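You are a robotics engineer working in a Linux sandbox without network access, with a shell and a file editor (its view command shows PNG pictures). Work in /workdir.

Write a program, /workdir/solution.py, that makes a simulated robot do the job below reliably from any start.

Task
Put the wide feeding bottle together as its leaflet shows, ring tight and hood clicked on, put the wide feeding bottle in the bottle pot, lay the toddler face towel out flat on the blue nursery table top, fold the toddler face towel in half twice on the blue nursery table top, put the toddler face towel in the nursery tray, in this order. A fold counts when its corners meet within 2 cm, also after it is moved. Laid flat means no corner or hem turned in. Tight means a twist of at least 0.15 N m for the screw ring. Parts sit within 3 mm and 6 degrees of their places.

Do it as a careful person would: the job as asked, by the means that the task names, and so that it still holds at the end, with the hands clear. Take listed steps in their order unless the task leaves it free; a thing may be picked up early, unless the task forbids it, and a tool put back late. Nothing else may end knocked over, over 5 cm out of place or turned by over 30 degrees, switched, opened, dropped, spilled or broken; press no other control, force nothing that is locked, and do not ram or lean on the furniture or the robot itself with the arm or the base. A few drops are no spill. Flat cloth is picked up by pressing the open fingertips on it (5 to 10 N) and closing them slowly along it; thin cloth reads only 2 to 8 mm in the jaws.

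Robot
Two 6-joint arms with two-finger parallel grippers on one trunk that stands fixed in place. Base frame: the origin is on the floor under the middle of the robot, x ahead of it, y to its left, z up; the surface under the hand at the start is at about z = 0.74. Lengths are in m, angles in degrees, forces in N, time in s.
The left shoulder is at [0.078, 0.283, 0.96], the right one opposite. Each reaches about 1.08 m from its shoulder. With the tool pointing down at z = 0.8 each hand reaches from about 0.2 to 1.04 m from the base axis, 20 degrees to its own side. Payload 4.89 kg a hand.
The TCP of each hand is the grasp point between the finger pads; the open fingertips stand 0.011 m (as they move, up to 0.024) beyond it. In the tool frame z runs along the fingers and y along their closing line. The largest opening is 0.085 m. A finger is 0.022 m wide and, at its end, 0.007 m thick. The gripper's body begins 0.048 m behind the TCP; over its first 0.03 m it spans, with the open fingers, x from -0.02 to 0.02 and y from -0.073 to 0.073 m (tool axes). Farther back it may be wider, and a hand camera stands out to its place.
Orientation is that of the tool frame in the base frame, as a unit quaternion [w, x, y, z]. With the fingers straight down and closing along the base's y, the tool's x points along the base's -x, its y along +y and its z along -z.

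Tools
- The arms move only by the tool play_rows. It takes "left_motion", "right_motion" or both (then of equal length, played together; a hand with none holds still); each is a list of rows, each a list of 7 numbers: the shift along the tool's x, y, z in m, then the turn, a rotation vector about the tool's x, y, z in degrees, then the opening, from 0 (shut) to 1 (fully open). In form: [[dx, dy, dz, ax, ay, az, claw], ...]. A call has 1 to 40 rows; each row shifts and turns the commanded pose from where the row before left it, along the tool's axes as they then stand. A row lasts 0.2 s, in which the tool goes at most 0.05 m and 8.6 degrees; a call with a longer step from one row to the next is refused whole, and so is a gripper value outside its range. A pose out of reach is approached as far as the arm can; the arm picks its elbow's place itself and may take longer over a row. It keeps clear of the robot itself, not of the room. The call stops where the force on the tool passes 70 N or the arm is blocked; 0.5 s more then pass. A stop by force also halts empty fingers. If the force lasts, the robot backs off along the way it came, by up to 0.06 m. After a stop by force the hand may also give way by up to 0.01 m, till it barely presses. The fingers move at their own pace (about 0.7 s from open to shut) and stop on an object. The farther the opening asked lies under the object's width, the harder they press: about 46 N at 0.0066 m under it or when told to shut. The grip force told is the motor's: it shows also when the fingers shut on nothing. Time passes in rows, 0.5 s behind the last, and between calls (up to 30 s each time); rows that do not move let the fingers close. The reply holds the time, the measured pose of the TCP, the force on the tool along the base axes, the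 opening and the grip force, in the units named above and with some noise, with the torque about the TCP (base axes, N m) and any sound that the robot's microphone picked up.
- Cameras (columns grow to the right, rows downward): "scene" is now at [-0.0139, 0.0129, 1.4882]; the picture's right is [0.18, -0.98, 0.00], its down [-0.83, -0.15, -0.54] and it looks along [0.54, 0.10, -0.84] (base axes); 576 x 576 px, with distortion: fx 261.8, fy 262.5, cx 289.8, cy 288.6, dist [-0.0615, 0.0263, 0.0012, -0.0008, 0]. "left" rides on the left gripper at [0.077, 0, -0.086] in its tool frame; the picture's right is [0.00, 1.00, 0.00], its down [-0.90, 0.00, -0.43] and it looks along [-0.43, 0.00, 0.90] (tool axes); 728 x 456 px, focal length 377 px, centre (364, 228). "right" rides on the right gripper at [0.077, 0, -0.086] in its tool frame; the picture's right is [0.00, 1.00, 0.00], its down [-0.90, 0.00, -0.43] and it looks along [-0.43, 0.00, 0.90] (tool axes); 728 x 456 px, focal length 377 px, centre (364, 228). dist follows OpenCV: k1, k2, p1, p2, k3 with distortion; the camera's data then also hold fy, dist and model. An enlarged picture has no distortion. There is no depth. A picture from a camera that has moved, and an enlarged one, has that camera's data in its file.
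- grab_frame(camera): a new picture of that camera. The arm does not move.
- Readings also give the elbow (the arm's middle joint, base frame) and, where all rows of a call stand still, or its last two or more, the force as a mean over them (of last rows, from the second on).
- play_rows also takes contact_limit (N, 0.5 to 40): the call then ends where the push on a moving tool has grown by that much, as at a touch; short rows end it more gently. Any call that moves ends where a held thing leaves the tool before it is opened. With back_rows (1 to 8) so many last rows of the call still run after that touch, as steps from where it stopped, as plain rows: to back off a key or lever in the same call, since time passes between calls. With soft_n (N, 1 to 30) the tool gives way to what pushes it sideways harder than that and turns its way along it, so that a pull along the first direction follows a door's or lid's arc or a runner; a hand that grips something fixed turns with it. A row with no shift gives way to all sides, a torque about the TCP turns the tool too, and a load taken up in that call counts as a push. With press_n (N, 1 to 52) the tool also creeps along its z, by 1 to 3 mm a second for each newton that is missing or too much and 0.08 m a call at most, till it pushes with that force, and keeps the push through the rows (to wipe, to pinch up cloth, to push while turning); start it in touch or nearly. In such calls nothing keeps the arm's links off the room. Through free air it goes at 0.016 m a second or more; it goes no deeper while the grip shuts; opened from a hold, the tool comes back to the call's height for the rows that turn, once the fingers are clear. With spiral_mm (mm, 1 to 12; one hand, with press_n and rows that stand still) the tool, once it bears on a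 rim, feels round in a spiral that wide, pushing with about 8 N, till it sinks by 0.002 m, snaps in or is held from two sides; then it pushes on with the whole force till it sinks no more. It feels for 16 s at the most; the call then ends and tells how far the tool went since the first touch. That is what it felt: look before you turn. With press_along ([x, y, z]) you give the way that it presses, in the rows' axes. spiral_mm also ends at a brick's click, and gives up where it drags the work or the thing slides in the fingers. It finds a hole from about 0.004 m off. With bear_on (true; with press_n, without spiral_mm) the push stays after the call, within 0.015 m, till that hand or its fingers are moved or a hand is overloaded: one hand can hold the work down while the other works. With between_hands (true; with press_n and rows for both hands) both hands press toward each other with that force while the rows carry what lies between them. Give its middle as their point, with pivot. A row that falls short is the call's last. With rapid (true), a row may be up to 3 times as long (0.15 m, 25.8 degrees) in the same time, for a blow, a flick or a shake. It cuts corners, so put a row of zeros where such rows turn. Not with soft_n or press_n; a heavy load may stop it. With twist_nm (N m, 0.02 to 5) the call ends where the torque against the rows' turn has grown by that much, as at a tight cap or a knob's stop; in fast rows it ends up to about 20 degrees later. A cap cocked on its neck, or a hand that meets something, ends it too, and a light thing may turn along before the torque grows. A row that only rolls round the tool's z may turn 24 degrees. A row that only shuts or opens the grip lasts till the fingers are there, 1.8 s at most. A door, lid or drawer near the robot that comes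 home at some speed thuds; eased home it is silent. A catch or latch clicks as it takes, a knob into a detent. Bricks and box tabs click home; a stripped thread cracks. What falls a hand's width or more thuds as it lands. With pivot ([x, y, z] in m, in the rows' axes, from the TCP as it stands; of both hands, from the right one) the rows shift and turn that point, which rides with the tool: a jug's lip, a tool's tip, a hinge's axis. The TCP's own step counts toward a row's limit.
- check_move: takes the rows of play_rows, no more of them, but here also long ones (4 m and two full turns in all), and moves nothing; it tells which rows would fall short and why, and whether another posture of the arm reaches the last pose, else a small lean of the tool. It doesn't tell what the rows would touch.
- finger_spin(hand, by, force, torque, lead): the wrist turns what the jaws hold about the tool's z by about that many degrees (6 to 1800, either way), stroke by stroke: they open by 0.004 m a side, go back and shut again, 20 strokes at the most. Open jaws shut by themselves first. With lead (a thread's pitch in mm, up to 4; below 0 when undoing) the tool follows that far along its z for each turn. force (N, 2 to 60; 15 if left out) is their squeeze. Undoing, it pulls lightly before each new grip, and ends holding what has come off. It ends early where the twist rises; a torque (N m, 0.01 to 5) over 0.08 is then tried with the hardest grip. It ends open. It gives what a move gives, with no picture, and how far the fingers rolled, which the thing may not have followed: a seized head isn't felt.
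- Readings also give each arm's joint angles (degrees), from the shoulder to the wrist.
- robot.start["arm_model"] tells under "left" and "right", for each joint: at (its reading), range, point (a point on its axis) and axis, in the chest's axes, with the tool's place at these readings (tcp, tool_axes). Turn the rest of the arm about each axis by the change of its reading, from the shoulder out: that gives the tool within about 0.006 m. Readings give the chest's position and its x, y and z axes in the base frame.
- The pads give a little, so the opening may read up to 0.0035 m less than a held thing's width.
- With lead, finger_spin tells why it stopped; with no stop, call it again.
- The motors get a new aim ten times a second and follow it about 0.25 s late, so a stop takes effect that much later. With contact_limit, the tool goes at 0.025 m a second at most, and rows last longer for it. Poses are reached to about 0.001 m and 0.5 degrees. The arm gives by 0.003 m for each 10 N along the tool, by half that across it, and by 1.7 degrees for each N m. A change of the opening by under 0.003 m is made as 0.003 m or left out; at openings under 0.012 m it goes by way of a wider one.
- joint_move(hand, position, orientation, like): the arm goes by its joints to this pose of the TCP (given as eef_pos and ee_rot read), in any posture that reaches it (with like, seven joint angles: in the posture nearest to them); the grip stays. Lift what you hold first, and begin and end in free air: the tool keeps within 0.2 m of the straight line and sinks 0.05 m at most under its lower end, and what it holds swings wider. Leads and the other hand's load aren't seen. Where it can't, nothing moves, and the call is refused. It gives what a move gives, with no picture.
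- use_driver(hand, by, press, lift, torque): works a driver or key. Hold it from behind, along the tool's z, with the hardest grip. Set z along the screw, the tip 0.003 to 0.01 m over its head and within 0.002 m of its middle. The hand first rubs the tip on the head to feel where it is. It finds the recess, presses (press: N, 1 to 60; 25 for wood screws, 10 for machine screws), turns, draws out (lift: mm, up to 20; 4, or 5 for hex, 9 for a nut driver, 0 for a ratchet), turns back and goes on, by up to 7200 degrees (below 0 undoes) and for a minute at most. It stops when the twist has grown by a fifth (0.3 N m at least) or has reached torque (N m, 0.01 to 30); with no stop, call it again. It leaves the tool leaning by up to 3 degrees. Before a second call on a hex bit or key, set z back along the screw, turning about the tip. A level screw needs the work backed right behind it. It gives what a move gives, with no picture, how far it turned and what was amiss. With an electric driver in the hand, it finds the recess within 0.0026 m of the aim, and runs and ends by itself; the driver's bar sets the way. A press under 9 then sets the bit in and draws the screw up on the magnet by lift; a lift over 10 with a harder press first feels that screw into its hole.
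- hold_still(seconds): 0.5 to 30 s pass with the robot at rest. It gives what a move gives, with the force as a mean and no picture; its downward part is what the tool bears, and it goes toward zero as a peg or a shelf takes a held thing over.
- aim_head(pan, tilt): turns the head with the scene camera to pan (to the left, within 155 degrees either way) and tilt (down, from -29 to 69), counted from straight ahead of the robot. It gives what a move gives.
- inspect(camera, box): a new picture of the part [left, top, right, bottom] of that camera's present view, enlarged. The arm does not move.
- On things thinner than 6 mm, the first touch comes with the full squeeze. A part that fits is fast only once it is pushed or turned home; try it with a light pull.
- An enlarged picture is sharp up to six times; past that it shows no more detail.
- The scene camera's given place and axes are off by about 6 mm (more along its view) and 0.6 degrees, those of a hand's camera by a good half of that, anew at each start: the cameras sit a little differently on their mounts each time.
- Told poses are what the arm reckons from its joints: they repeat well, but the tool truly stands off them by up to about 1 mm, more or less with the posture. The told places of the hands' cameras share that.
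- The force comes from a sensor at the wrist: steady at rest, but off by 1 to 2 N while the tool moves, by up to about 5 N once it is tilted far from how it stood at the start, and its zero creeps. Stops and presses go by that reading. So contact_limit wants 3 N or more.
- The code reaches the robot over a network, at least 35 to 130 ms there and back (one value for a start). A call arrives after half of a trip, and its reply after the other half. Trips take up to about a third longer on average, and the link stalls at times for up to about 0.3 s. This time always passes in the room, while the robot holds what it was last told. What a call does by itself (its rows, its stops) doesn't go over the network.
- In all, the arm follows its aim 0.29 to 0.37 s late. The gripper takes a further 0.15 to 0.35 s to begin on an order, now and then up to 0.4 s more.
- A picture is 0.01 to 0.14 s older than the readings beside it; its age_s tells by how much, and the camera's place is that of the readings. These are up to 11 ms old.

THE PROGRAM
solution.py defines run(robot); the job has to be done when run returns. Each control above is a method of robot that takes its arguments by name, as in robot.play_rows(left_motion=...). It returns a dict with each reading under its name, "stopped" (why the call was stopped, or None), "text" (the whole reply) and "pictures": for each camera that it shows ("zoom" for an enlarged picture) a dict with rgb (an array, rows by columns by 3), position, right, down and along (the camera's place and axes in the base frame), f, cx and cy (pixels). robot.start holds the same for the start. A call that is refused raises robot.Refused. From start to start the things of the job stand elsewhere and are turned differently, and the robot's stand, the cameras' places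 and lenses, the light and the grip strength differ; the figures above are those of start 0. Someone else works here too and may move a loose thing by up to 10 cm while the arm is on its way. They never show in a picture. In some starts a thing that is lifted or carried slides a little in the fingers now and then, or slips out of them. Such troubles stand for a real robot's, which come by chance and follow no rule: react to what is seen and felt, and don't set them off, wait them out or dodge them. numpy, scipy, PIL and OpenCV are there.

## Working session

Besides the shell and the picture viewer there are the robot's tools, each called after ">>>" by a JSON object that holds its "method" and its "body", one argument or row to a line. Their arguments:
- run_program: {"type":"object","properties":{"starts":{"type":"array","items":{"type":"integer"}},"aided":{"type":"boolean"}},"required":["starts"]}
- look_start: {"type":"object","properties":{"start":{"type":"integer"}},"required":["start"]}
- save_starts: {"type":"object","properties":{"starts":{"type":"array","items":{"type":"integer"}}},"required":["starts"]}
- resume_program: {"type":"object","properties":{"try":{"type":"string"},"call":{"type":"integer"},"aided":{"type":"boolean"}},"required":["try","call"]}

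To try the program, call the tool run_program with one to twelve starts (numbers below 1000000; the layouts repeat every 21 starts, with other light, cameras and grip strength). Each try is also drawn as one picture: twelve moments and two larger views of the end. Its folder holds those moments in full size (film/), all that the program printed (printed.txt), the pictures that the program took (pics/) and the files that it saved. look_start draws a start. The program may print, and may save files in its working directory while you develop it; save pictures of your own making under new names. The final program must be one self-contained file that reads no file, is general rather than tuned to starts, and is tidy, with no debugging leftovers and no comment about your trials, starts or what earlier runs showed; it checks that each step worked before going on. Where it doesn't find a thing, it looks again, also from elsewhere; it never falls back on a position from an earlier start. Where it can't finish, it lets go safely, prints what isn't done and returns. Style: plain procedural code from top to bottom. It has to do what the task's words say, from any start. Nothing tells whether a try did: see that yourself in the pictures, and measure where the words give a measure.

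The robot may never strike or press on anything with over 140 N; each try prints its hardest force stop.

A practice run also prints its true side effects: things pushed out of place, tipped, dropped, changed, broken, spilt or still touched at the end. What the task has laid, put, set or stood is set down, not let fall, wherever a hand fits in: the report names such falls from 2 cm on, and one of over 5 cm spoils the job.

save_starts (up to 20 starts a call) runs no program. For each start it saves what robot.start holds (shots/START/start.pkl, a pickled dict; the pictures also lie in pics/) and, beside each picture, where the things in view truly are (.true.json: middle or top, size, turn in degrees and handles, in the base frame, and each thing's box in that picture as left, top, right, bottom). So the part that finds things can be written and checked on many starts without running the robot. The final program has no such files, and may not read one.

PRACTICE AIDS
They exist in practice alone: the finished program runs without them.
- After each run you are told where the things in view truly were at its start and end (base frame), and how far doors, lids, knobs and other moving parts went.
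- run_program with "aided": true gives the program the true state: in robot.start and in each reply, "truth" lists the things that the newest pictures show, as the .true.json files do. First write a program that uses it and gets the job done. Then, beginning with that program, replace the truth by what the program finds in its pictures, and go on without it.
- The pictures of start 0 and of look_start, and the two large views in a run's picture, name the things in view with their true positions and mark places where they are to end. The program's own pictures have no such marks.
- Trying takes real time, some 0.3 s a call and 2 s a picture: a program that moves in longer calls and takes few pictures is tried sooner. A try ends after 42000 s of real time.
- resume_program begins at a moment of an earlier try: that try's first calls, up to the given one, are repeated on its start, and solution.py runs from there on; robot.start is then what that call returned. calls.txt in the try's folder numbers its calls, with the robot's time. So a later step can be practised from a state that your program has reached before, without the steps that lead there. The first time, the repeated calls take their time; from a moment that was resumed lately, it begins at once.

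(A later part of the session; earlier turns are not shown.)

```bash
cd /workdir; cat dev/s4_bottle.py dev/s9_run.py
```

```text
# ---------------------------------------------------------------- the bottle

def room_at(xy, z, yaw, gap, but=()):
    """The least distance between a hand that points down and the things on the table."""
    discs = [((0, side * across), radius, over) for side in (-1, 1) for across, radius, over in
             ((gap / 2 + 0.004, 0.012, -0.022), (gap / 2 + 0.016, 0.017, 0.012), (0.053, 0.022, 0.043))]
    discs += [((0, 0), 0.045, 0.07), ((-0.077, 0), 0.04, 0.055)]
    room = 1.0
    for offset, radius, over in discs:
        centre, height = xy + turned(offset, yaw), z + over - TABLE
        for name in PLACE:
            if name not in but and height < height_of(name) + (0.03 if name == 'basket' else 0.004):
                room = min(room, gap_to(name, centre) - radius + (LEAFLET_LEAN * height if name == 'leaflet' else 0))
    return room


def grip_yaws(hand, name):
    """Two yaws at right angles between which the hand can roll round a part; the second is None without the room."""
    yaws = np.arange(-120, 121, 15)
    part = PARTS[name]
    rooms = np.array([room_at(PLACE[name][:2], TABLE + part['hold'], yaw, part['wide'], [name]) for yaw in yaws])
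    sweeps = np.array([rooms[first:first + 7].min() for first in range(len(yaws) - 6)])
    best = np.argmax(np.minimum(sweeps, 0.012) - 2e-5 * np.abs(yaws[:-6]))
    if sweeps[best] > 0.004 and hand == 'right':
        return yaws[best], yaws[best + 6]
    return yaws[np.argmax(np.minimum(rooms, 0.015) - 2e-5 * np.abs(yaws))], None


def free_spot(name, hand, near):
    """A place on the table, in reach of this hand and the right one, with room all round for the hand."""
    spots = grid(SCENE['middle'], 0.35, 0.01).reshape(-1, 2)
    spots = spots[(inside_table(spots) > 0.07) & (np.maximum(reach(hand, spots), reach('right', spots)) < 0.8)
                  & (reach('right', spots) > 0.36)]
    if 'leaflet' in PLACE:
        spots = spots[(PLACE['leaflet'][:2] - spots) @ heading(PLACE['leaflet'][2]) > 0.07]
    if len(spots) == 0:
        raise GiveUp('no part of the table top is in reach')
    room = np.zeros(len(spots))
    for other in PLACE:
        if other != name:
            tall = other == 'bottle' or name == 'bottle' and other in PARTS
            room = np.minimum(room, gap_to(other, spots) - (0.135 if tall else 0.085))
    return spots[np.argmax(room - 0.02 * np.linalg.norm(spots - near, axis=1))]


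def holds(hand):
    least, most = PARTS[HELD[hand][0]]['reads']
    return least < jaws(hand) < most


def lose(robot, hand):
    """Forgets a part that is no longer properly in the jaws."""
    PLACE.pop(HELD.pop(hand)[0], None)
    go(robot, hand, to(gap=0.06))


def release(robot, hand, gap):
    HELD.pop(hand, None)
    go(robot, hand, to(gap=gap), to(z=AIM[hand][2] + 0.03, step=0.015), to(z=max(TRAVEL, AIM[hand][2] + 0.03)))


def carry(robot, hand, xy, yaw, over):
    """Takes the held part to a place, its foot at least that high over the table. Tells if it is still held."""
    start = AIM[hand][:2]
    way = start + np.linspace(0, 1, 30)[:, None] * (xy - start)
    passed = [height_of(name) + 0.012 for name in PLACE if name != 'leaflet' and gap_to(name, way).min() < 0.11]
    z = TABLE + HELD[hand][1] + max([over] + passed)
    park(robot, [other for other in HANDS if other != hand])
    rise = [to(z=min(z, AIM[hand][2] + 0.015), step=0.008), to(z=z, step=0.035)] if AIM[hand][2] < z else []
    stopped = go(robot, hand, *rise, to(xy, z, yaw, step=0.04), to())
    if stopped and holds(hand):
        stopped = go(robot, hand, to(z=z), to(xy, z, yaw), to())
    if stopped or not holds(hand):
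        lose(robot, hand)
    return hand in HELD


def set_down(robot, hand):
    """Stands the held part on a free spot of the table."""
    name, hold = HELD[hand]
    spot = free_spot(name, hand, AIM[hand][:2])
    if carry(robot, hand, spot, 0, 0.03):
        go(robot, hand, to(z=TABLE + hold + 0.018))
        go(robot, hand, to(z=TABLE + hold - 0.004, step=0.004), contact_limit=4)
        PLACE[name] = np.r_[tcp(hand)[:2], 0]
        release(robot, hand, FULLY_OPEN if name == 'sleeve' else 0.07)


def close_on(robot, name, centred):
    """Finds a standing part and shuts a hand on it; with centred, from two sides in turn, which puts it on the
    hand's axis. Gives the hand and, if the part was centred, its place."""
    part = PARTS[name]
    hold = TABLE + part['hold'] + (0.004 if name == 'bottle' and 'teat' in MOUNTED else 0)
    for _ in range(6):
        if name not in PLACE:
            search(robot, name)
        expected = PLACE[name][:2].copy()
        hand = 'right' if reach('right', expected) < max(0.85, reach('left', expected)) else 'left'
        travel(robot, hand, expected, grip_yaws(hand, name)[0], part['wide'], TRAVEL + 0.02 * (name == 'bottle'))
        if not glance(robot, hand, name):
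            del PLACE[name]
            continue
        xy = PLACE[name][:2]
        if np.linalg.norm(xy - expected) > 0.045:
            continue
        first, second = grip_yaws(hand, name)
        go(robot, hand, to(xy, yaw=first), to(z=max(hold + 0.02, 0.825, TABLE + height_of(name) + 0.025)))
        if go(robot, hand, to(z=hold, step=0.005), contact_limit=6):
            continue
        if find_near(hand_view(robot, hand, xy, 0.3), name, xy, 0.003)[0] < 0.2:
            continue
        line_up(robot, hand, tcp(hand)[:2], hold)
        place = None
        if centred and second is not None:
            go(robot, hand, to(gap=part['snug']))
            before, across = tcp(hand)[:2], heading(first + 90)
            go(robot, hand, to(gap=part['wide']), to(yaw=second, turn=23), to(), to(gap=0))
            place = tcp(hand)[:2] + across * ((before - tcp(hand)[:2]) @ across)
        else:
            go(robot, hand, to(gap=0))
        HELD[hand] = (name, tcp(hand)[2] - TABLE)
        if holds(hand):
            del PLACE[name]
            return hand, place
        release(robot, hand, part['wide'])
    raise GiveUp(f'the {name} could not be gripped')


def fetch(robot, name):
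    """Takes a part centred in the right hand, first moving it to where that can be done. Gives its place."""
    for _ in range(4):
        hand, place = close_on(robot, name, True)
        if place is not None:
            return place
        set_down(robot, hand)
    raise GiveUp(f'there is no room to centre the {name}')


def centre_bottle(robot):
    """Finds the bottle's axis by the fingers, which also lines up what lies on its neck."""
    PLACE['bottle'] = np.r_[fetch(robot, 'bottle'), 0]
    SCENE['axis'], SCENE['yaw'] = PLACE['bottle'][:2].copy(), AIM['right'][3]
    release(robot, 'right', PARTS['bottle']['wide'])


def stand_bottle_clear(robot):
    """Moves the bottle to where the hand can get at each of the other parts without touching it."""
    if 'bottle' not in PLACE:
        search(robot, 'bottle')
    crowded = any(name not in PLACE or gap_to(name, PLACE['bottle'][:2]) < 0.125 for name in PARTS if name != 'bottle')
    if crowded or reach('right', PLACE['bottle']) > 0.8:
        set_down(robot, close_on(robot, 'bottle', False)[0])
    centre_bottle(robot)


def bring_over_bottle(robot, name):
    """Fetches a part and holds it just over the bottle, on its axis, with the hand turned as it was when it found
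    that axis. Gives the hand's place for that, or None."""
    place, yaw = fetch(robot, name), SCENE['yaw']
    off = turned(place - tcp('right')[:2], yaw - AIM['right'][3])
    if 'bottle' not in PLACE or np.linalg.norm(PLACE['bottle'][:2] - SCENE['axis']) > 0.012:
        set_down(robot, 'right')
        centre_bottle(robot)
        return None
    target = SCENE['axis'] - off
    if not carry(robot, 'right', target, yaw, 0):
        return None
    if find_near(hand_view(robot, 'right'), 'bottle', SCENE['axis'], 0.003)[0] < 0.15:
        set_down(robot, 'right')
        search(robot, 'bottle')
        centre_bottle(robot)
        return None
    line_up(robot, 'right', target)
    return target


def over_seat(name):
    """How far the foot of the part in the right hand is over its seat."""
    return tcp('right')[2] - HELD['right'][1] - TABLE - PARTS[name]['seat']


def rock(robot):
    """Rocks the held part round on its foot under a light push, so that a rim under it guides it to the middle."""
    xy = AIM['right'][:2]
    leans = [to(xy, tilt=tilt, lean=lean) for tilt, lean in 5 * heading(np.arange(0, 721, 45))]
    go(robot, 'right', *leans, to(xy), to(), press_n=5, pivot=[0, 0, float(HELD['right'][1])])


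def lower_to_seat(robot, name, target, clear, slack):
    """Lowers the held part by touch from that far over its seat; where it lands on a rim, it rocks it and then tries
    close by."""
    seat = TABLE + PARTS[name]['seat'] + HELD['right'][1]
    go(robot, 'right', to(z=seat + clear, step=0.02))
    for shift in [np.zeros(2), *(0.0012 * heading(np.arange(0, 360, 90))), *(0.0022 * heading(np.arange(45, 360, 90)))]:
        line_up(robot, 'right', target + shift)
        touched = go(robot, 'right', to(z=seat - 0.007, step=0.003), contact_limit=4)
        if not touched or not holds('right'):
            return False
        before = 1.0
        while slack < over_seat(name) < before - 0.0015:
            before = over_seat(name)
            rock(robot)
        if over_seat(name) < slack:
            return True
        go(robot, 'right', to(z=tcp('right')[2] + 0.003), to(), to())
    return False


def seen_on_bottle(robot, name):
    view = hand_view(robot, 'right')
    fit, xy = find_near(view, name, SCENE['axis'], 0.009, PARTS[name]['seat'])
    return fit > 0.35 and np.linalg.norm(xy - SCENE['axis']) < 0.009


def note_mounted(name):
    MOUNTED.append(name)
    PLACE.pop(name, None)
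    LOOKS['bottle'].update(LOOKS[name])
    ROUND['bottle'] += [(height + PARTS[name]['seat'], radius) for height, radius in ROUND[name]]


def take_back(robot):
    """After a part did not go on: puts it down again, if it is still held, and finds the bottle's axis anew."""
    if 'right' in HELD:
        go(robot, 'right', to(z=TABLE + HELD['right'][1] + height_of('bottle') + 0.012, step=0.015))
        set_down(robot, 'right')
    centre_bottle(robot)


def mount_sleeve(robot):
    """The soft sleeve is held squashed, so the jaws let it round out as it passes the neck and then the body."""
    for _ in range(4):
        if bring_over_bottle(robot, 'sleeve') is None:
            continue
        hold = TABLE + HELD.pop('right')[1]
        go(robot, 'right', to(z=hold + 0.107, step=0.01))
        easing = [to(gap=gap) for gap in (0.033, 0.038, 0.042, 0.046)]
        go(robot, 'right', *easing, to(z=hold + 0.082, step=0.005), contact_limit=4)
        if jaws('right') < 0.055 or go(robot, 'right', to(z=0.81, step=0.005), contact_limit=4):
            z, yaw = AIM['right'][2:4]
            easing = [to(z=z - 0.003 * row, yaw=yaw - 8 * row, gap=0.047 + 0.003 * row) for row in range(1, 5)]
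            go(robot, 'right', *easing, contact_limit=4)
        release(robot, 'right', 0.075)
        LOOKS['bottle'].update(LOOKS['sleeve'])
        if not seen_on_bottle(robot, 'sleeve'):
            centre_bottle(robot)
        if seen_on_bottle(robot, 'sleeve'):
            return note_mounted('sleeve')
        PLACE.pop('sleeve', None)
    raise GiveUp('the sleeve did not slide down the bottle')


def mount_on_neck(robot, name):
    for _ in range(4):
        target = bring_over_bottle(robot, name)
        if target is None:
            continue
        if lower_to_seat(robot, name, target, 0.018, 0.007 if name == 'teat' else 0.004):
            release(robot, 'right', 0.055)
            if seen_on_bottle(robot, name):
                return note_mounted(name)
        take_back(robot)
    raise GiveUp(f'the {name} did not go onto the bottle')


def start_ring(robot):
    """Puts the ring over the teat and turns it onto the thread until it lifts the bottle. Gives how far it turned."""
    for _ in range(4):
        target = bring_over_bottle(robot, 'ring')
        if target is None:
            continue
        for _ in range(3):
            if not lower_to_seat(robot, 'ring', target, 0.02, 0.003):
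                break
            go(robot, 'right', to(yaw=max(SCENE['yaw'] - 200, -130), turn=20), press_n=8)
            foot = tcp('right')[2]
            before = find_near(hand_view(robot, 'right'), 'sleeve', SCENE['axis'], 0.006, 0.011)[1]
            go(robot, 'right', to(z=foot + 0.02, step=0.007), to())
            after = find_near(hand_view(robot, 'right'), 'sleeve', SCENE['axis'], 0.012, 0.031)[1]
            if holds('right') and np.linalg.norm(after - before) < 0.004:
                HELD['right'] = ('ring', foot - TABLE)
                del PLACE['bottle']
                return SCENE['yaw'] - AIM['right'][3]
            go(robot, 'right', to(yaw=SCENE['yaw'], turn=23))
        take_back(robot)
    raise GiveUp('the ring did not take the thread')


def turn_ring(robot, degrees):
    """Screws the ring on by that much, or off if below 0, stroke by stroke. Gives how far it went before it stuck."""
    done = 0.0
    while abs(degrees - done) > 1:
        stroke = np.clip(degrees - done, -330, 280)
        first = 150 if stroke > 0 else 190 + stroke
        go(robot, 'right', to(gap=0.062), to(yaw=first, turn=23), to(), to(gap=0))
        end = to(z=AIM['right'][2] - PITCH * stroke / 360, yaw=first - stroke, turn=12 if stroke > 0 else 20)
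        stuck = go(robot, 'right', end, **{'twist_nm': 0.25} if stroke > 0 else {})
        done += first - AIM['right'][3]
        if stuck:
            break
    return done


def reseat_ring(robot, turns):
    """Unscrews a ring that has jammed, stirs the teat and the vent to the middle with it and starts it anew."""
    turn_ring(robot, -turns - 50)
    xy, z = AIM['right'][:2], AIM['right'][2]
    stirring = [to(xy + 0.003 * heading(angle)) for angle in range(0, 721, 45)]
    go(robot, 'right', to(z=z + 0.0025), to(), *stirring, to(xy), to(z=z - 0.0015), to())
    go(robot, 'right', to(), to(yaw=AIM['right'][3] - 90, turn=15), press_n=4)
    return 90


def tighten_ring(robot, turns):
    """The left hand takes the bottle's body from the side, in the air, and the right hand screws the ring home. A ring
    that sticks long before the end of its thread has jammed on a vent that lies askew."""
    hold = HELD['right'][1]
    body, yaw, tilt = np.array([0.55, -0.05, 0.98]), -75, -80
    along = tool_axes([0, 0, 0, yaw, tilt, 0])[:, 2]
    near, far = body - 0.07 * along, body - 0.15 * along + [0, 0, 0.04]
    top = body[2] + hold - 0.062
    go(robot, 'right', to(z=top, step=0.035), to(body, step=0.04))
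    if not holds('right'):
        raise GiveUp('the bottle slipped out of the hand')
    go(robot, 'left', to(far, far[2], yaw, FULLY_OPEN, tilt, step=0.08, turn=18), to(), rapid=True)
    go(robot, 'left', to(near, near[2], tilt=tilt), to(body, body[2], tilt=tilt, step=0.02), to(), to(gap=0))
    gripped, tight = 0.044 < jaws('left') < 0.06, False
    for attempt in range(6 * gripped):
        if attempt:
            turns = reseat_ring(robot, turns if turns < 1.4 * THREAD else 0)
        turns += turn_ring(robot, 1.5 * THREAD - turns)
        tight = 0.8 * THREAD < turns < 1.4 * THREAD and holds('right')
        if tight:
            break
    hold -= top - tcp('right')[2]
    HELD['right'] = ('ring', hold)
    go(robot, 'left', to(gap=FULLY_OPEN), to(near, near[2], tilt=tilt, step=0.025), to(far, far[2], tilt=tilt))
    park(robot, ['left'])
    go(robot, 'right', to(SCENE['axis'], yaw=0), to(z=TABLE + hold + 0.02, step=0.04))
    go(robot, 'right', to(z=TABLE + hold - 0.015, step=0.004), contact_limit=4)
    SCENE['axis'] = tcp('right')[:2]
    PLACE['bottle'] = np.r_[SCENE['axis'], 0]
    release(robot, 'right', 0.07)
    if not tight:
        raise GiveUp('the ring did not come tight')
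    PARTS['ring']['seat'] -= PITCH * THREAD / 360
    PARTS['bottle'].update(hold=0.118, wide=0.070, snug=0.046, reads=PARTS['ring']['reads'])
    if not seen_on_bottle(robot, 'ring'):
        raise GiveUp('the bottle does not stand where it was put')
    note_mounted('ring')


def mount_hood(robot):
    for _ in range(4):
        target = bring_over_bottle(robot, 'hood')
        if target is None:
            continue
        if lower_to_seat(robot, 'hood', target, 0.02, 0.006):
            for force in (35, 45, 52):
                heard = READING['text']
                go(robot, 'right', *[to()] * 4, press_n=force)
                if any(sound in heard + READING['text'] for sound in ('snap', 'click')):
                    note_mounted('hood')
                    HELD['right'] = ('hood', tcp('right')[2] - TABLE)
                    go(robot, 'right', to(z=tcp('right')[2] + 0.002))
                    del PLACE['bottle']
                    return
        take_back(robot)
    raise GiveUp('the hood did not click on')


def make_room(robot):
    """With the bottle, slides its pot a little aside if the flat towel would not have room."""
    pot, rooms = PLACE['pot'][:2].copy(), {}
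    for angle in (None, *range(90, 271, 30)):
        PLACE['pot'][:2] = pot if angle is None else pot + 0.036 * heading(angle)
        if angle is None or inside_table(PLACE['pot'][:2]) > 0.05 and gap_to('tray', PLACE['pot'][:2]) > 0.05:
            rooms[angle] = min(towel_place(*TOWEL)[2], 0.035) + 0.008 * (angle is None)
        if rooms[None] > 0.035:
            break
    angle = max(rooms, key=rooms.get)
    PLACE['pot'][:2] = pot if angle is None else pot + 0.036 * heading(angle)
    if angle is not None:
        z = tcp('right')[2]
        go(robot, 'right', to(z=z + 0.003), to(pot + 0.041 * heading(angle), step=0.004), to(PLACE['pot']), to())
        go(robot, 'right', to(z=z - 0.004, step=0.003), contact_limit=4)


def put_in_pot(robot):
    hold = HELD['right'][1]
    for _ in range(5):
        if 'pot' not in PLACE:
            search(robot, 'pot')
        pot = PLACE['pot'][:2]
        if not carry(robot, 'right', pot + (0.05, 0), 0, 0.075):
            raise GiveUp('the bottle slipped out of the hand')
        if not glance(robot, 'right', 'pot'):
            del PLACE['pot']
            continue
        pot = PLACE['pot'][:2]
        go(robot, 'right', to(pot, step=0.03), to())
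        touched = go(robot, 'right', to(z=TABLE + hold - 0.008, step=0.005), contact_limit=4)
        view = hand_view(robot, 'right')
        if touched and tcp('right')[2] < TABLE + hold + 0.025 and find_near(view, 'pot', pot, 0.006)[0] > 0.25:
            PLACE.pop('bottle', None)
            make_room(robot)
            release(robot, 'right', 0.075)
            MOUNTED.append('bottle')
            LOOKS['pot'].update(white=1, beige=1, pink=1)
            ROUND['pot'] += ROUND['bottle']
            return
    raise GiveUp('the bottle did not go into the pot')


def assemble_bottle(robot):
    stand_bottle_clear(robot)
    mount_sleeve(robot)
    centre_bottle(robot)
    mount_on_neck(robot, 'vent')
    mount_on_neck(robot, 'teat')
    centre_bottle(robot)
    tighten_ring(robot, start_ring(robot))
    mount_hood(robot)


# ---------------------------------------------------------------- the job

def begin(robot):
    READING.update(robot.start)
    for hand in HANDS:
        AIM[hand] = measured_pose(hand, [0, 0, 0, 0, 0, 0, FULLY_OPEN])
        SCENE[hand] = camera_shift(robot.start['pictures'][hand], hand)
    SCENE['offset'] = np.zeros(2)
    survey(robot)


def run(robot):
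    begin(robot)
    assemble_bottle(robot)
    put_in_pot(robot)
    do_towel(robot)
    park(robot)
```

```bash
cd /workdir; cat dev/s5a_cloth.py dev/s5b_towel.py
```

```text
# ---------------------------------------------------------------- the towel in pictures

def across(vector):
    return np.array([-vector[1], vector[0]])


def bearing(vector):
    return np.degrees(np.arctan2(vector[1], vector[0]))


def towel_outline(view):
    """Points 2 mm apart, anticlockwise round the largest patch of the towel's colour in a view, and its area."""
    cloth = cv2.morphologyEx(view['cloth'].astype(np.uint8), cv2.MORPH_OPEN, np.ones((3, 3), np.uint8))
    outlines = cv2.findContours(cloth, cv2.RETR_EXTERNAL, cv2.CHAIN_APPROX_NONE)[0]
    points = max(outlines, key=cv2.contourArea, default=np.zeros((1, 1, 2)))[:, 0, ::-1] * view['cell'] + view['corner']
    area = cv2.contourArea(points.astype(np.float32), oriented=True)
    if abs(area) < 0.001:
        return None, 0.0
    points = gaussian_filter1d(points[::1 if area > 0 else -1], 1.2, axis=0, mode='wrap')
    along = np.cumsum(np.linalg.norm(points - np.roll(points, 1, 0), axis=1))
    marks = np.arange(0, along[-1], 0.002)
    return np.stack([np.interp(marks, along, part, period=along[-1]) for part in points.T], 1), abs(area)


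def corners_of(view, outline):
    """The pointed places of an outline, each with its two edges and with the log odds against its being one of the
    towel's own corners, which are square, evenly shaded and stand well out from the rest."""
    ahead, behind = np.roll(outline, -10, 0) - outline, np.roll(outline, 10, 0) - outline
    angles = np.degrees(np.arctan2(*ahead.T) - np.arctan2(*behind.T)) % 360
    light = cv2.GaussianBlur(view['light'], (0, 0), 0.8)
    steps = np.array([(a, b) for a in range(4, 18, 2) for b in range(4, 22 - a, 2)]) * 0.001
    corners = []
    for at in np.flatnonzero((angles < 140) & (angles == minimum_filter1d(angles, 19, mode='wrap'))):
        tip = outline[at]
        sides = [outline[(at + way * np.arange(2, 16)) % len(outline)] for way in (1, -1)]
        edges = np.array([unit(side[-4:].mean(0) - side[:4].mean(0)) for side in sides])
        close = np.array([unit(side[4:7].mean(0) - side[:3].mean(0)) for side in sides])
        skew = abs(np.degrees(np.arccos(np.clip(close[0] @ close[1], -1, 1))) - 86)
        shading = min(sample(view, light, tip + steps @ close).std(), 0.15)
        doubt = 0.7 + skew / 19 + shading / 0.04 - np.linalg.norm(tip - outline.mean(0)) / 0.06
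        corners.append({'tip': tip, 'edges': edges, 'doubt': doubt,
                        'angle': np.degrees(np.arccos(np.clip(edges[0] @ edges[1], -1, 1)))})
    return corners


def look_at_towel(robot, z=CLOTH):
    """The towel's outline, area and corners as the head camera sees them with the hands aside."""
    outline = towel_outline(survey(robot))[0]
    if outline is None:
        raise GiveUp('the towel is not to be seen')
    middle = (outline.min(0) + outline.max(0)) / 2
    half = np.ptp(outline, axis=0).max() / 2 + 0.06
    view = plan_view(enlarged(robot, middle, half), middle, half + 0.06, 0.001, z)
    outline, area = towel_outline(view)
    if outline is None:
        raise GiveUp('the towel is not to be seen')
    return outline, area, corners_of(view, outline)


def corner_below(robot, hand, expected):
    """The corner that a hand's camera sees at about the expected place, or None."""
    view = hand_view(robot, hand, expected, 0.14, CLOTH)
    outline = towel_outline(view)[0]
    corners = [] if outline is None else corners_of(view, outline)
    corners = [corner for corner in corners if np.linalg.norm(corner['tip'] - expected) < 0.03]
    return min(corners, key=lambda corner: np.linalg.norm(corner['tip'] - expected), default=None)


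def box_of(outline):
    """The four corners of the smallest oblong round an outline: near left, near right, far left, far right."""
    points = cv2.boxPoints(cv2.minAreaRect(outline.astype(np.float32))).astype(float)
    left, right = np.split(points[np.argsort(-points[:, 1])], 2)
    return np.stack([left[np.argsort(left[:, 0])], right[np.argsort(right[:, 0])]], 1).reshape(4, 2)


# ---------------------------------------------------------------- spreading the towel

def spot_grip(spot, yaw):
    """A pinch that closes on a spot from both sides."""
    return {'start': spot, 'end': spot, 'yaw': yaw, 'lean': 0.0}


def edge_grip(point, inward, yaw, lean=0.0):
    """A pinch of an edge at a point: one finger pins the cloth a flap's length in, and the other, which the lean
    brings lower, sweeps up to it."""
    return {'start': point + inward * (FLAP - PINCH_GAP / 2), 'end': point + inward * (FLAP - 0.003), 'yaw': yaw,
            'lean': lean * np.sign(inward @ heading(yaw + 90))}


def corner_grip(corner, toward):
    """A pinch of a corner, on the hem that leads toward a point, or astride the tip if that is a narrow one."""
    if corner['angle'] < 62:
        middle = unit(corner['edges'].sum(0))
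        return spot_grip(corner['tip'] + 0.032 * middle, bearing(middle))
    which = np.argmax(corner['edges'] @ (toward - corner['tip']))
    hem = corner['edges'][which]
    inset = INSET + max(0.0, FLAP * (corner['edges'][1 - which] @ hem))
    return edge_grip(corner['tip'] + inset * hem, across(hem) * (1 - 2 * which), bearing(hem))


def can_grip(hand, grip):
    """Tells if a hand can make a pinch, and sets its yaw to one that the wrist can take."""
    grip['yaw'] = (grip['yaw'] + 90 * SIDE[hand] + 180) % 360 - 180 - 90 * SIDE[hand]
    if grip['yaw'] * SIDE[hand] > 60 or abs(grip['yaw'] - bearing(grip['start'] - SHOULDER[hand])) > 168:
        grip.update(yaw=grip['yaw'] - 180 * np.sign(grip['yaw']), lean=-grip['lean'])
    return (0.3 < reach(hand, grip['start']) < 0.88 and inside_table(grip['start']) > 0.008
            and room_at(grip['start'], TABLE + 0.028, grip['yaw'], PINCH_GAP) > 0.001)


def arms_apart(spots):
    """Tells if both hands can be at their spots at once, with the wrists and forearms clear of each other."""
    arms = []
    for hand in HANDS:
        way = unit(spots[hand] - SHOULDER[hand])
        wrist = spots[hand] - 0.1 * way
        joints = [spots[hand], wrist, wrist + 0.127 * SIDE[hand] * across(way), ARM_BASE[hand]]
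        arms.append(np.concatenate([np.linspace(*link, 10) for link in zip(joints, joints[1:])]))
    return np.linalg.norm(arms[0][:, None] - arms[1], axis=-1).min() > HANDS_APART


def hover(robot, grips, z=0.82):
    """Brings the open hands over their pinches, from the sides where there are two."""
    park(robot, [hand for hand in HANDS if hand not in grips])
    side = 0.04 * (len(grips) - 1)
    play(robot, [{hand: to(z=max(AIM[hand][2], TRAVEL)) for hand in grips},
                 {hand: to(grip['start'] + (0, side * SIDE[hand]), 0.94, grip['yaw'], PINCH_GAP, step=0.09, turn=20)
                  for hand, grip in grips.items()}, {hand: to() for hand in grips}], rapid=True)
    play(robot, [{hand: to(grip['start'], TRAVEL) for hand, grip in grips.items()}, {hand: to(z=z) for hand in grips},
                 {hand: to() for hand in grips}])


def has_cloth(hand):
    return 0.0015 < jaws(hand) < 0.035 and AIM[hand][6] < 0.001


def pinch(robot, grips, low):
    """Presses the open fingertips on the cloth, from a height just over it, closes them and lifts a little.
    Gives the hands that then hold cloth."""
    if play(robot, [{hand: to(grip['start'], yaw=grip['yaw'], lean=grip['lean']) for hand, grip in grips.items()},
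                    {hand: to(z=low, step=0.012) for hand in grips}]):
        return []
    closing = [{hand: to(grip['start'] + (grip['end'] - grip['start']) * part, gap=PINCH_GAP * (1 - part),
                         lean=grip['lean']) for hand, grip in grips.items()}
               for part in (*[0] * 9, *np.linspace(0.125, 1, 8), 1)]
    play(robot, closing, press_n=7)
    play(robot, [{hand: to(z=tcp(hand)[2] + 0.012, step=0.008) for hand in grips}, {hand: to() for hand in grips}])
    return [hand for hand in grips if has_cloth(hand)]


def let_go(robot, hands, gap=0.05):
    play(robot, [{hand: to(gap=gap) for hand in hands}, {hand: to(z=AIM[hand][2] + 0.03, step=0.012) for hand in hands},
                 {hand: to(z=max(AIM[hand][2] + 0.03, TRAVEL)) for hand in hands}])


def towel_place(depth, width, yaws=range(-20, 21, 5)):
    """The middle and yaw of the roomiest oblong of that size on the table, the room round it, and how long a run-up
    there is to its near side. At worst it reaches over the rim of the basket or the tray."""
    box = np.array([(-1, 1), (-1, -1), (1, -1), (1, 1)]) * (depth / 2, width / 2)
    sides = np.concatenate([np.linspace(box[at - 1], box[at], 6)[1:] for at in range(4)])
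    middles = grid(SCENE['middle'], 0.168, 0.008).reshape(-1, 2)
    best = (-9.0,)
    for yaw in yaws:
        points, corners = middles[:, None] + turned(sides, yaw), middles[:, None] + turned(box, yaw)
        firm = [inside_table(corners).min(1) + 0.005,
                0.9 - np.maximum(reach('left', corners[:, 3]), reach('right', corners[:, 2]))]
        firm += [gap_to(name, points[:, 14:]).min(1) - 0.015 * (name == 'leaflet') for name in PLACE]
        run_up = np.minimum((corners[:, :2, 0].min(1) - 0.28) / max(heading(yaw)[0], 0.01), 0.1)
        if 'pot' in PLACE:
            offset = turned(PLACE['pot'][:2] - middles, -yaw)
            beyond = np.abs(offset) - box[3]
            firm += [np.linalg.norm(np.maximum(beyond, 0), axis=1) + np.minimum(beyond.max(1), 0) - 0.04,
                     gap_to('pot', corners).min(1) - 0.035]
            run_up = np.where((offset[:, 0] < 0) & (beyond[:, 1] < 0.045), np.minimum(run_up, beyond[:, 0] - 0.045), run_up)
        rooms = np.minimum(firm + [gap_to(name, points).min(1) for name in PLACE], 0.06)
        score = rooms.min(0) + 0.3 * rooms.mean(0) + 3 * np.minimum(firm, 0).sum(0) + 0.25 * np.minimum(run_up, 0.07)
        at = np.argmax(score - 0.02 * np.linalg.norm(middles - SCENE['middle'], axis=1))
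        if score[at] - 2e-4 * abs(yaw) > best[0]:
            best = (score[at] - 2e-4 * abs(yaw), middles[at], yaw, rooms.min(0)[at], run_up[at])
    return best[1:]


def held_line(hands, middle, yaw, width, z, **pace):
    """Ends for one hand at a place, or for two side by side about it, no higher than the arms reach there."""
    spots = {hand: middle + SIDE[hand] * (len(hands) - 1) * width / 2 * heading(yaw + 90) for hand in hands}
    z = min([z] + [0.95 + 2 * max(0.875 - reach(hand, spot), 0) for hand, spot in spots.items()])
    return {hand: to(spot, z, np.clip(yaw - 90 * SIDE[hand], -150, 150), **pace) for hand, spot in spots.items()}


def hang_up(robot, hands):
    """Lifts the pinched towel over the free part of the table, and draws it taut if two hands hold it. Gives the
    hands that still hold it and, if two, how far they are apart."""
    middle = towel_place(*TOWEL)[0]
    between = AIM[hands[0]][:2] - AIM[hands[-1]][:2]
    halfway = (AIM[hands[0]][:2] - between / 2 + middle) / 2
    width = max(np.linalg.norm(between) - 0.015, HANDS_APART)
    play(robot, [{hand: to(z=0.96, step=0.035) for hand in hands},
                 held_line(hands, halfway, (bearing(between) - 90) / 2 * (len(hands) - 1), width, 1.09, step=0.04),
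                 held_line(hands, middle, 0, width, HANG, step=0.04), {hand: to() for hand in hands}])
    if len(hands) == 2 and all(map(has_cloth, hands)):
        play(robot, [held_line(HANDS, middle, 0, 0.43, HANG, step=0.004)], contact_limit=3)
    empty = [hand for hand in hands if not has_cloth(hand)]
    if empty:
        play(robot, [{hand: to(gap=0.05) for hand in empty}])
        park(robot, empty)
    hands = [hand for hand in hands if hand not in empty]
    return hands, np.linalg.norm(tcp('left') - tcp('right')) * (len(hands) == 2)


def lift_and_lay(robot, hands, by_corners=True):
    """Lets the pinched towel hang and draws it out over the table, its lowest point trailing. Gives what that tells
    of the towel: the way it was drawn, whether it hung by a whole hem, and the log odds of a corner at each hand."""
    hands, taut = hang_up(robot, hands)
    if not hands:
        return {}
    odds = [np.clip((0.007 - jaws(hand)) / 0.001, -3, 2.5) if by_corners else -3 for hand in hands]
    hems = [side for side in TOWEL if abs(taut + 0.03 - side) < 0.022 and min(odds) > -2.5]
    depth = sum(TOWEL) - hems[0] if hems else 0.23 if taut > 0.37 else 0.32 if taut else 0.4 if by_corners else 0.35
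    if taut:
        yaws = [yaw for yaw in range(-60, 61, 5) if yaw == 0 or arms_apart(
            {hand: SCENE['middle'] + turned((-0.25, SIDE[hand] * min(taut - 0.012, 0.28) / 2), yaw) for hand in HANDS})]
        middle, yaw, room, run_up = towel_place(depth, hems[0] if hems else 0.85 * taut, yaws)
    else:
        middle, yaw, room, run_up = towel_place(depth, 0.15, -SIDE[hands[0]] * np.arange(30, 91, 10))
    width = max(taut - 0.012 + (2 * np.clip(room - 0.05, -0.05, 0) if taut > 0.33 else 0), HANDS_APART)
    forward = heading(yaw)
    way = [(depth / 2, HANG), (-run_up, HANG), *[(-run_up, min(TABLE + depth + 0.045, HANG))] * 3,
           (0.06, TABLE + depth - 0.05), (depth - LANDS - 0.025, TABLE + 0.045), (depth - LANDS, TABLE + 0.032)]
    play(robot, [held_line(hands, middle + (part - depth / 2) * forward, yaw, width, z, step=0.03) for part, z in way])
    held = [(AIM[hand][:2] + 0.015 * forward, own) for hand, own in zip(hands, odds)]
    let_go(robot, hands)
    return {'forward': forward, 'hem': bool(hems), 'held': held}


def pull_from_heap(robot, outline):
    """Pinches the towel in its middle, as it lies heaped, and lays it on the table."""
    spots = grid(outline.mean(0), 0.1, 0.01).reshape(-1, 2)
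    depths = np.array([cv2.pointPolygonTest(outline.astype(np.float32), tuple(spot), True) for spot in spots])
    for name in PLACE:
        depths = np.minimum(depths, np.abs(gap_to(name, spots)) - (0.06 if name in ('pot', 'leaflet') else 0.02))
    spot = spots[depths.argmax()]
    hand = min(HANDS, key=lambda one: reach(one, spot))
    grips = {hand: spot_grip(spot, max((0, -90 * SIDE[hand], 90 * SIDE[hand]),
                                       key=lambda yaw: min(room_at(spot, 0.78, yaw, PINCH_GAP, ['basket']), 0.01)))}
    hover(robot, grips, 0.86)
    go(robot, hand, to(z=0.78, step=0.005), contact_limit=5)
    view = hand_view(robot, hand, spot, 0.1, TABLE + 0.02)
    under = grid(spot - 0.025 * heading(grips[hand]['yaw']), 0.02, 0.004)
    if sample(view, view['cloth'], under).mean() > 0.5 and pinch(robot, grips, AIM[hand][2]):
        return lift_and_lay(robot, [hand], False)
    let_go(robot, [hand], PINCH_GAP)
    return {}


def best_corners(outline, area, corners, last, failed):
    """Two corners, by hand, that the hands can pinch at once and that promise to open the towel; failing that, one.
    What trailed in the last laying is likely one of the towel's own corners; where a pinch has failed counts less."""
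    held = last.get('held', [])
    hints = held + [(place, -2.0) for place in failed]
    if last and area < 0.8 * np.prod(TOWEL):
        hints.append((outline[np.argmin(outline @ last['forward'])], 2.5))
    for corner in corners:
        odds = sum(own for place, own in hints if np.linalg.norm(corner['tip'] - place) < 0.045) - corner['doubt']
        corner['trust'] = 1 / (1 + np.exp(-odds))
        corner['held'] = any(np.linalg.norm(corner['tip'] - place) < 0.05 for place, _ in held)
    rooms = [towel_place(*size)[2] for size in (TOWEL[::-1], TOWEL)]
    choices = []
    for left, right in permutations(corners, 2):
        grips = {'left': corner_grip(left, right['tip']), 'right': corner_grip(right, left['tip'])}
        if all(can_grip(hand, grips[hand]) for hand in HANDS) and arms_apart({hand: grips[hand]['end'] for hand in HANDS}):
            between = left['tip'] - right['tip']
            worth = left['trust'] * right['trust'] * (1 + 0.2 * unit(between)[1])
            worth *= 0.3 if np.linalg.norm(between) > TOWEL[1] + 0.03 else 1
            worth *= (0.6 if last['hem'] else 0.03) if left['held'] and right['held'] else 1
            if area > 0.8 * np.prod(TOWEL):
                worth *= np.clip(1 + 25 * (rooms[int(np.linalg.norm(between) > np.mean(TOWEL))] - 0.02), 0.1, 1)
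            choices.append((worth, {'left': left, 'right': right}))
    for corner, hand in product(corners, HANDS):
        if can_grip(hand, corner_grip(corner, SCENE['middle'])):
            worth = 0.03 * corner['trust'] * (0.3 if corner['held'] else 1) * (1.5 - reach(hand, corner['tip']))
            choices.append((worth, {hand: corner}))
    return max(choices, key=lambda choice: choice[0], default=(0, {}))[1]


def grip_corners(robot, corners):
    """Pinches a corner with each hand that has one, after a look from close by. Gives the hands that failed."""
    toward = {hand: corners[other]['tip'] if other in corners else SCENE['middle'] for hand, other in (HANDS, HANDS[::-1])}
    grips = {hand: corner_grip(corner, toward[hand]) for hand, corner in corners.items()}
    for hand, grip in grips.items():
        can_grip(hand, grip)
    hover(robot, grips)
    seen = {hand: corner_below(robot, hand, corner['tip']) for hand, corner in corners.items()}
    if None in seen.values():
        return [hand for hand in corners if seen[hand] is None]
    for hand, key in product(corners, ('start', 'end')):
        grips[hand][key] = grips[hand][key] + seen[hand]['tip'] - corners[hand]['tip']
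    holding = pinch(robot, grips, TABLE + 0.04)
    return [hand for hand in corners if hand not in holding]


def full_size(tips, slack):
    """Tells if four corners, in the order of box_of, span the whole towel."""
    sides = np.linalg.norm(tips[[0, 2, 0, 1]] - tips[[1, 3, 2, 3]], axis=1)
    return (sides > np.repeat(TOWEL if sides[:2].sum() < sides[2:].sum() else TOWEL[::-1], 2) - slack).all()


def flat_corners(outline, corners):
    """The corners, in the order of box_of, if the towel lies as a whole oblong of its full size; else None."""
    box = box_of(outline)
    own = [min(corners, key=lambda corner: np.linalg.norm(corner['tip'] - place), default=None) for place in box]
    if None in own or any(np.linalg.norm(corner['tip'] - place) > 0.025 or abs(corner['angle'] - 90) > 20
                          for corner, place in zip(own, box)):
        return None
    tips = np.array([corner['tip'] for corner in own])
    return tips if full_size(tips, 0.016) else None


def spread_towel(robot, at_least=0):
    """Lays the towel out by its most promising corners, again and again, till it lies flat. Gives its corners."""
    last, failed = {}, []
    for _ in range(14):
        outline, area, corners = look_at_towel(robot)
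        tips = flat_corners(outline, corners)
        if tips is not None and (last or not at_least):
            return tips
        if 'basket' in PLACE and gap_to('basket', outline.mean(0)) < 0.02:
            last, failed = pull_from_heap(robot, look_at_towel(robot, TABLE + 0.035)[0]), []
            continue
        chosen = best_corners(outline, area, corners, last, failed)
        if not chosen or len(failed) > 4:
            last, failed = pull_from_heap(robot, outline), []
            continue
        missed = grip_corners(robot, chosen)
        if missed:
            let_go(robot, chosen, PINCH_GAP)
            failed += [chosen[hand]['tip'] for hand in missed]
        else:
            last, failed = lift_and_lay(robot, [hand for hand in HANDS if hand in chosen]), []
    raise GiveUp('the towel does not lie flat')
```

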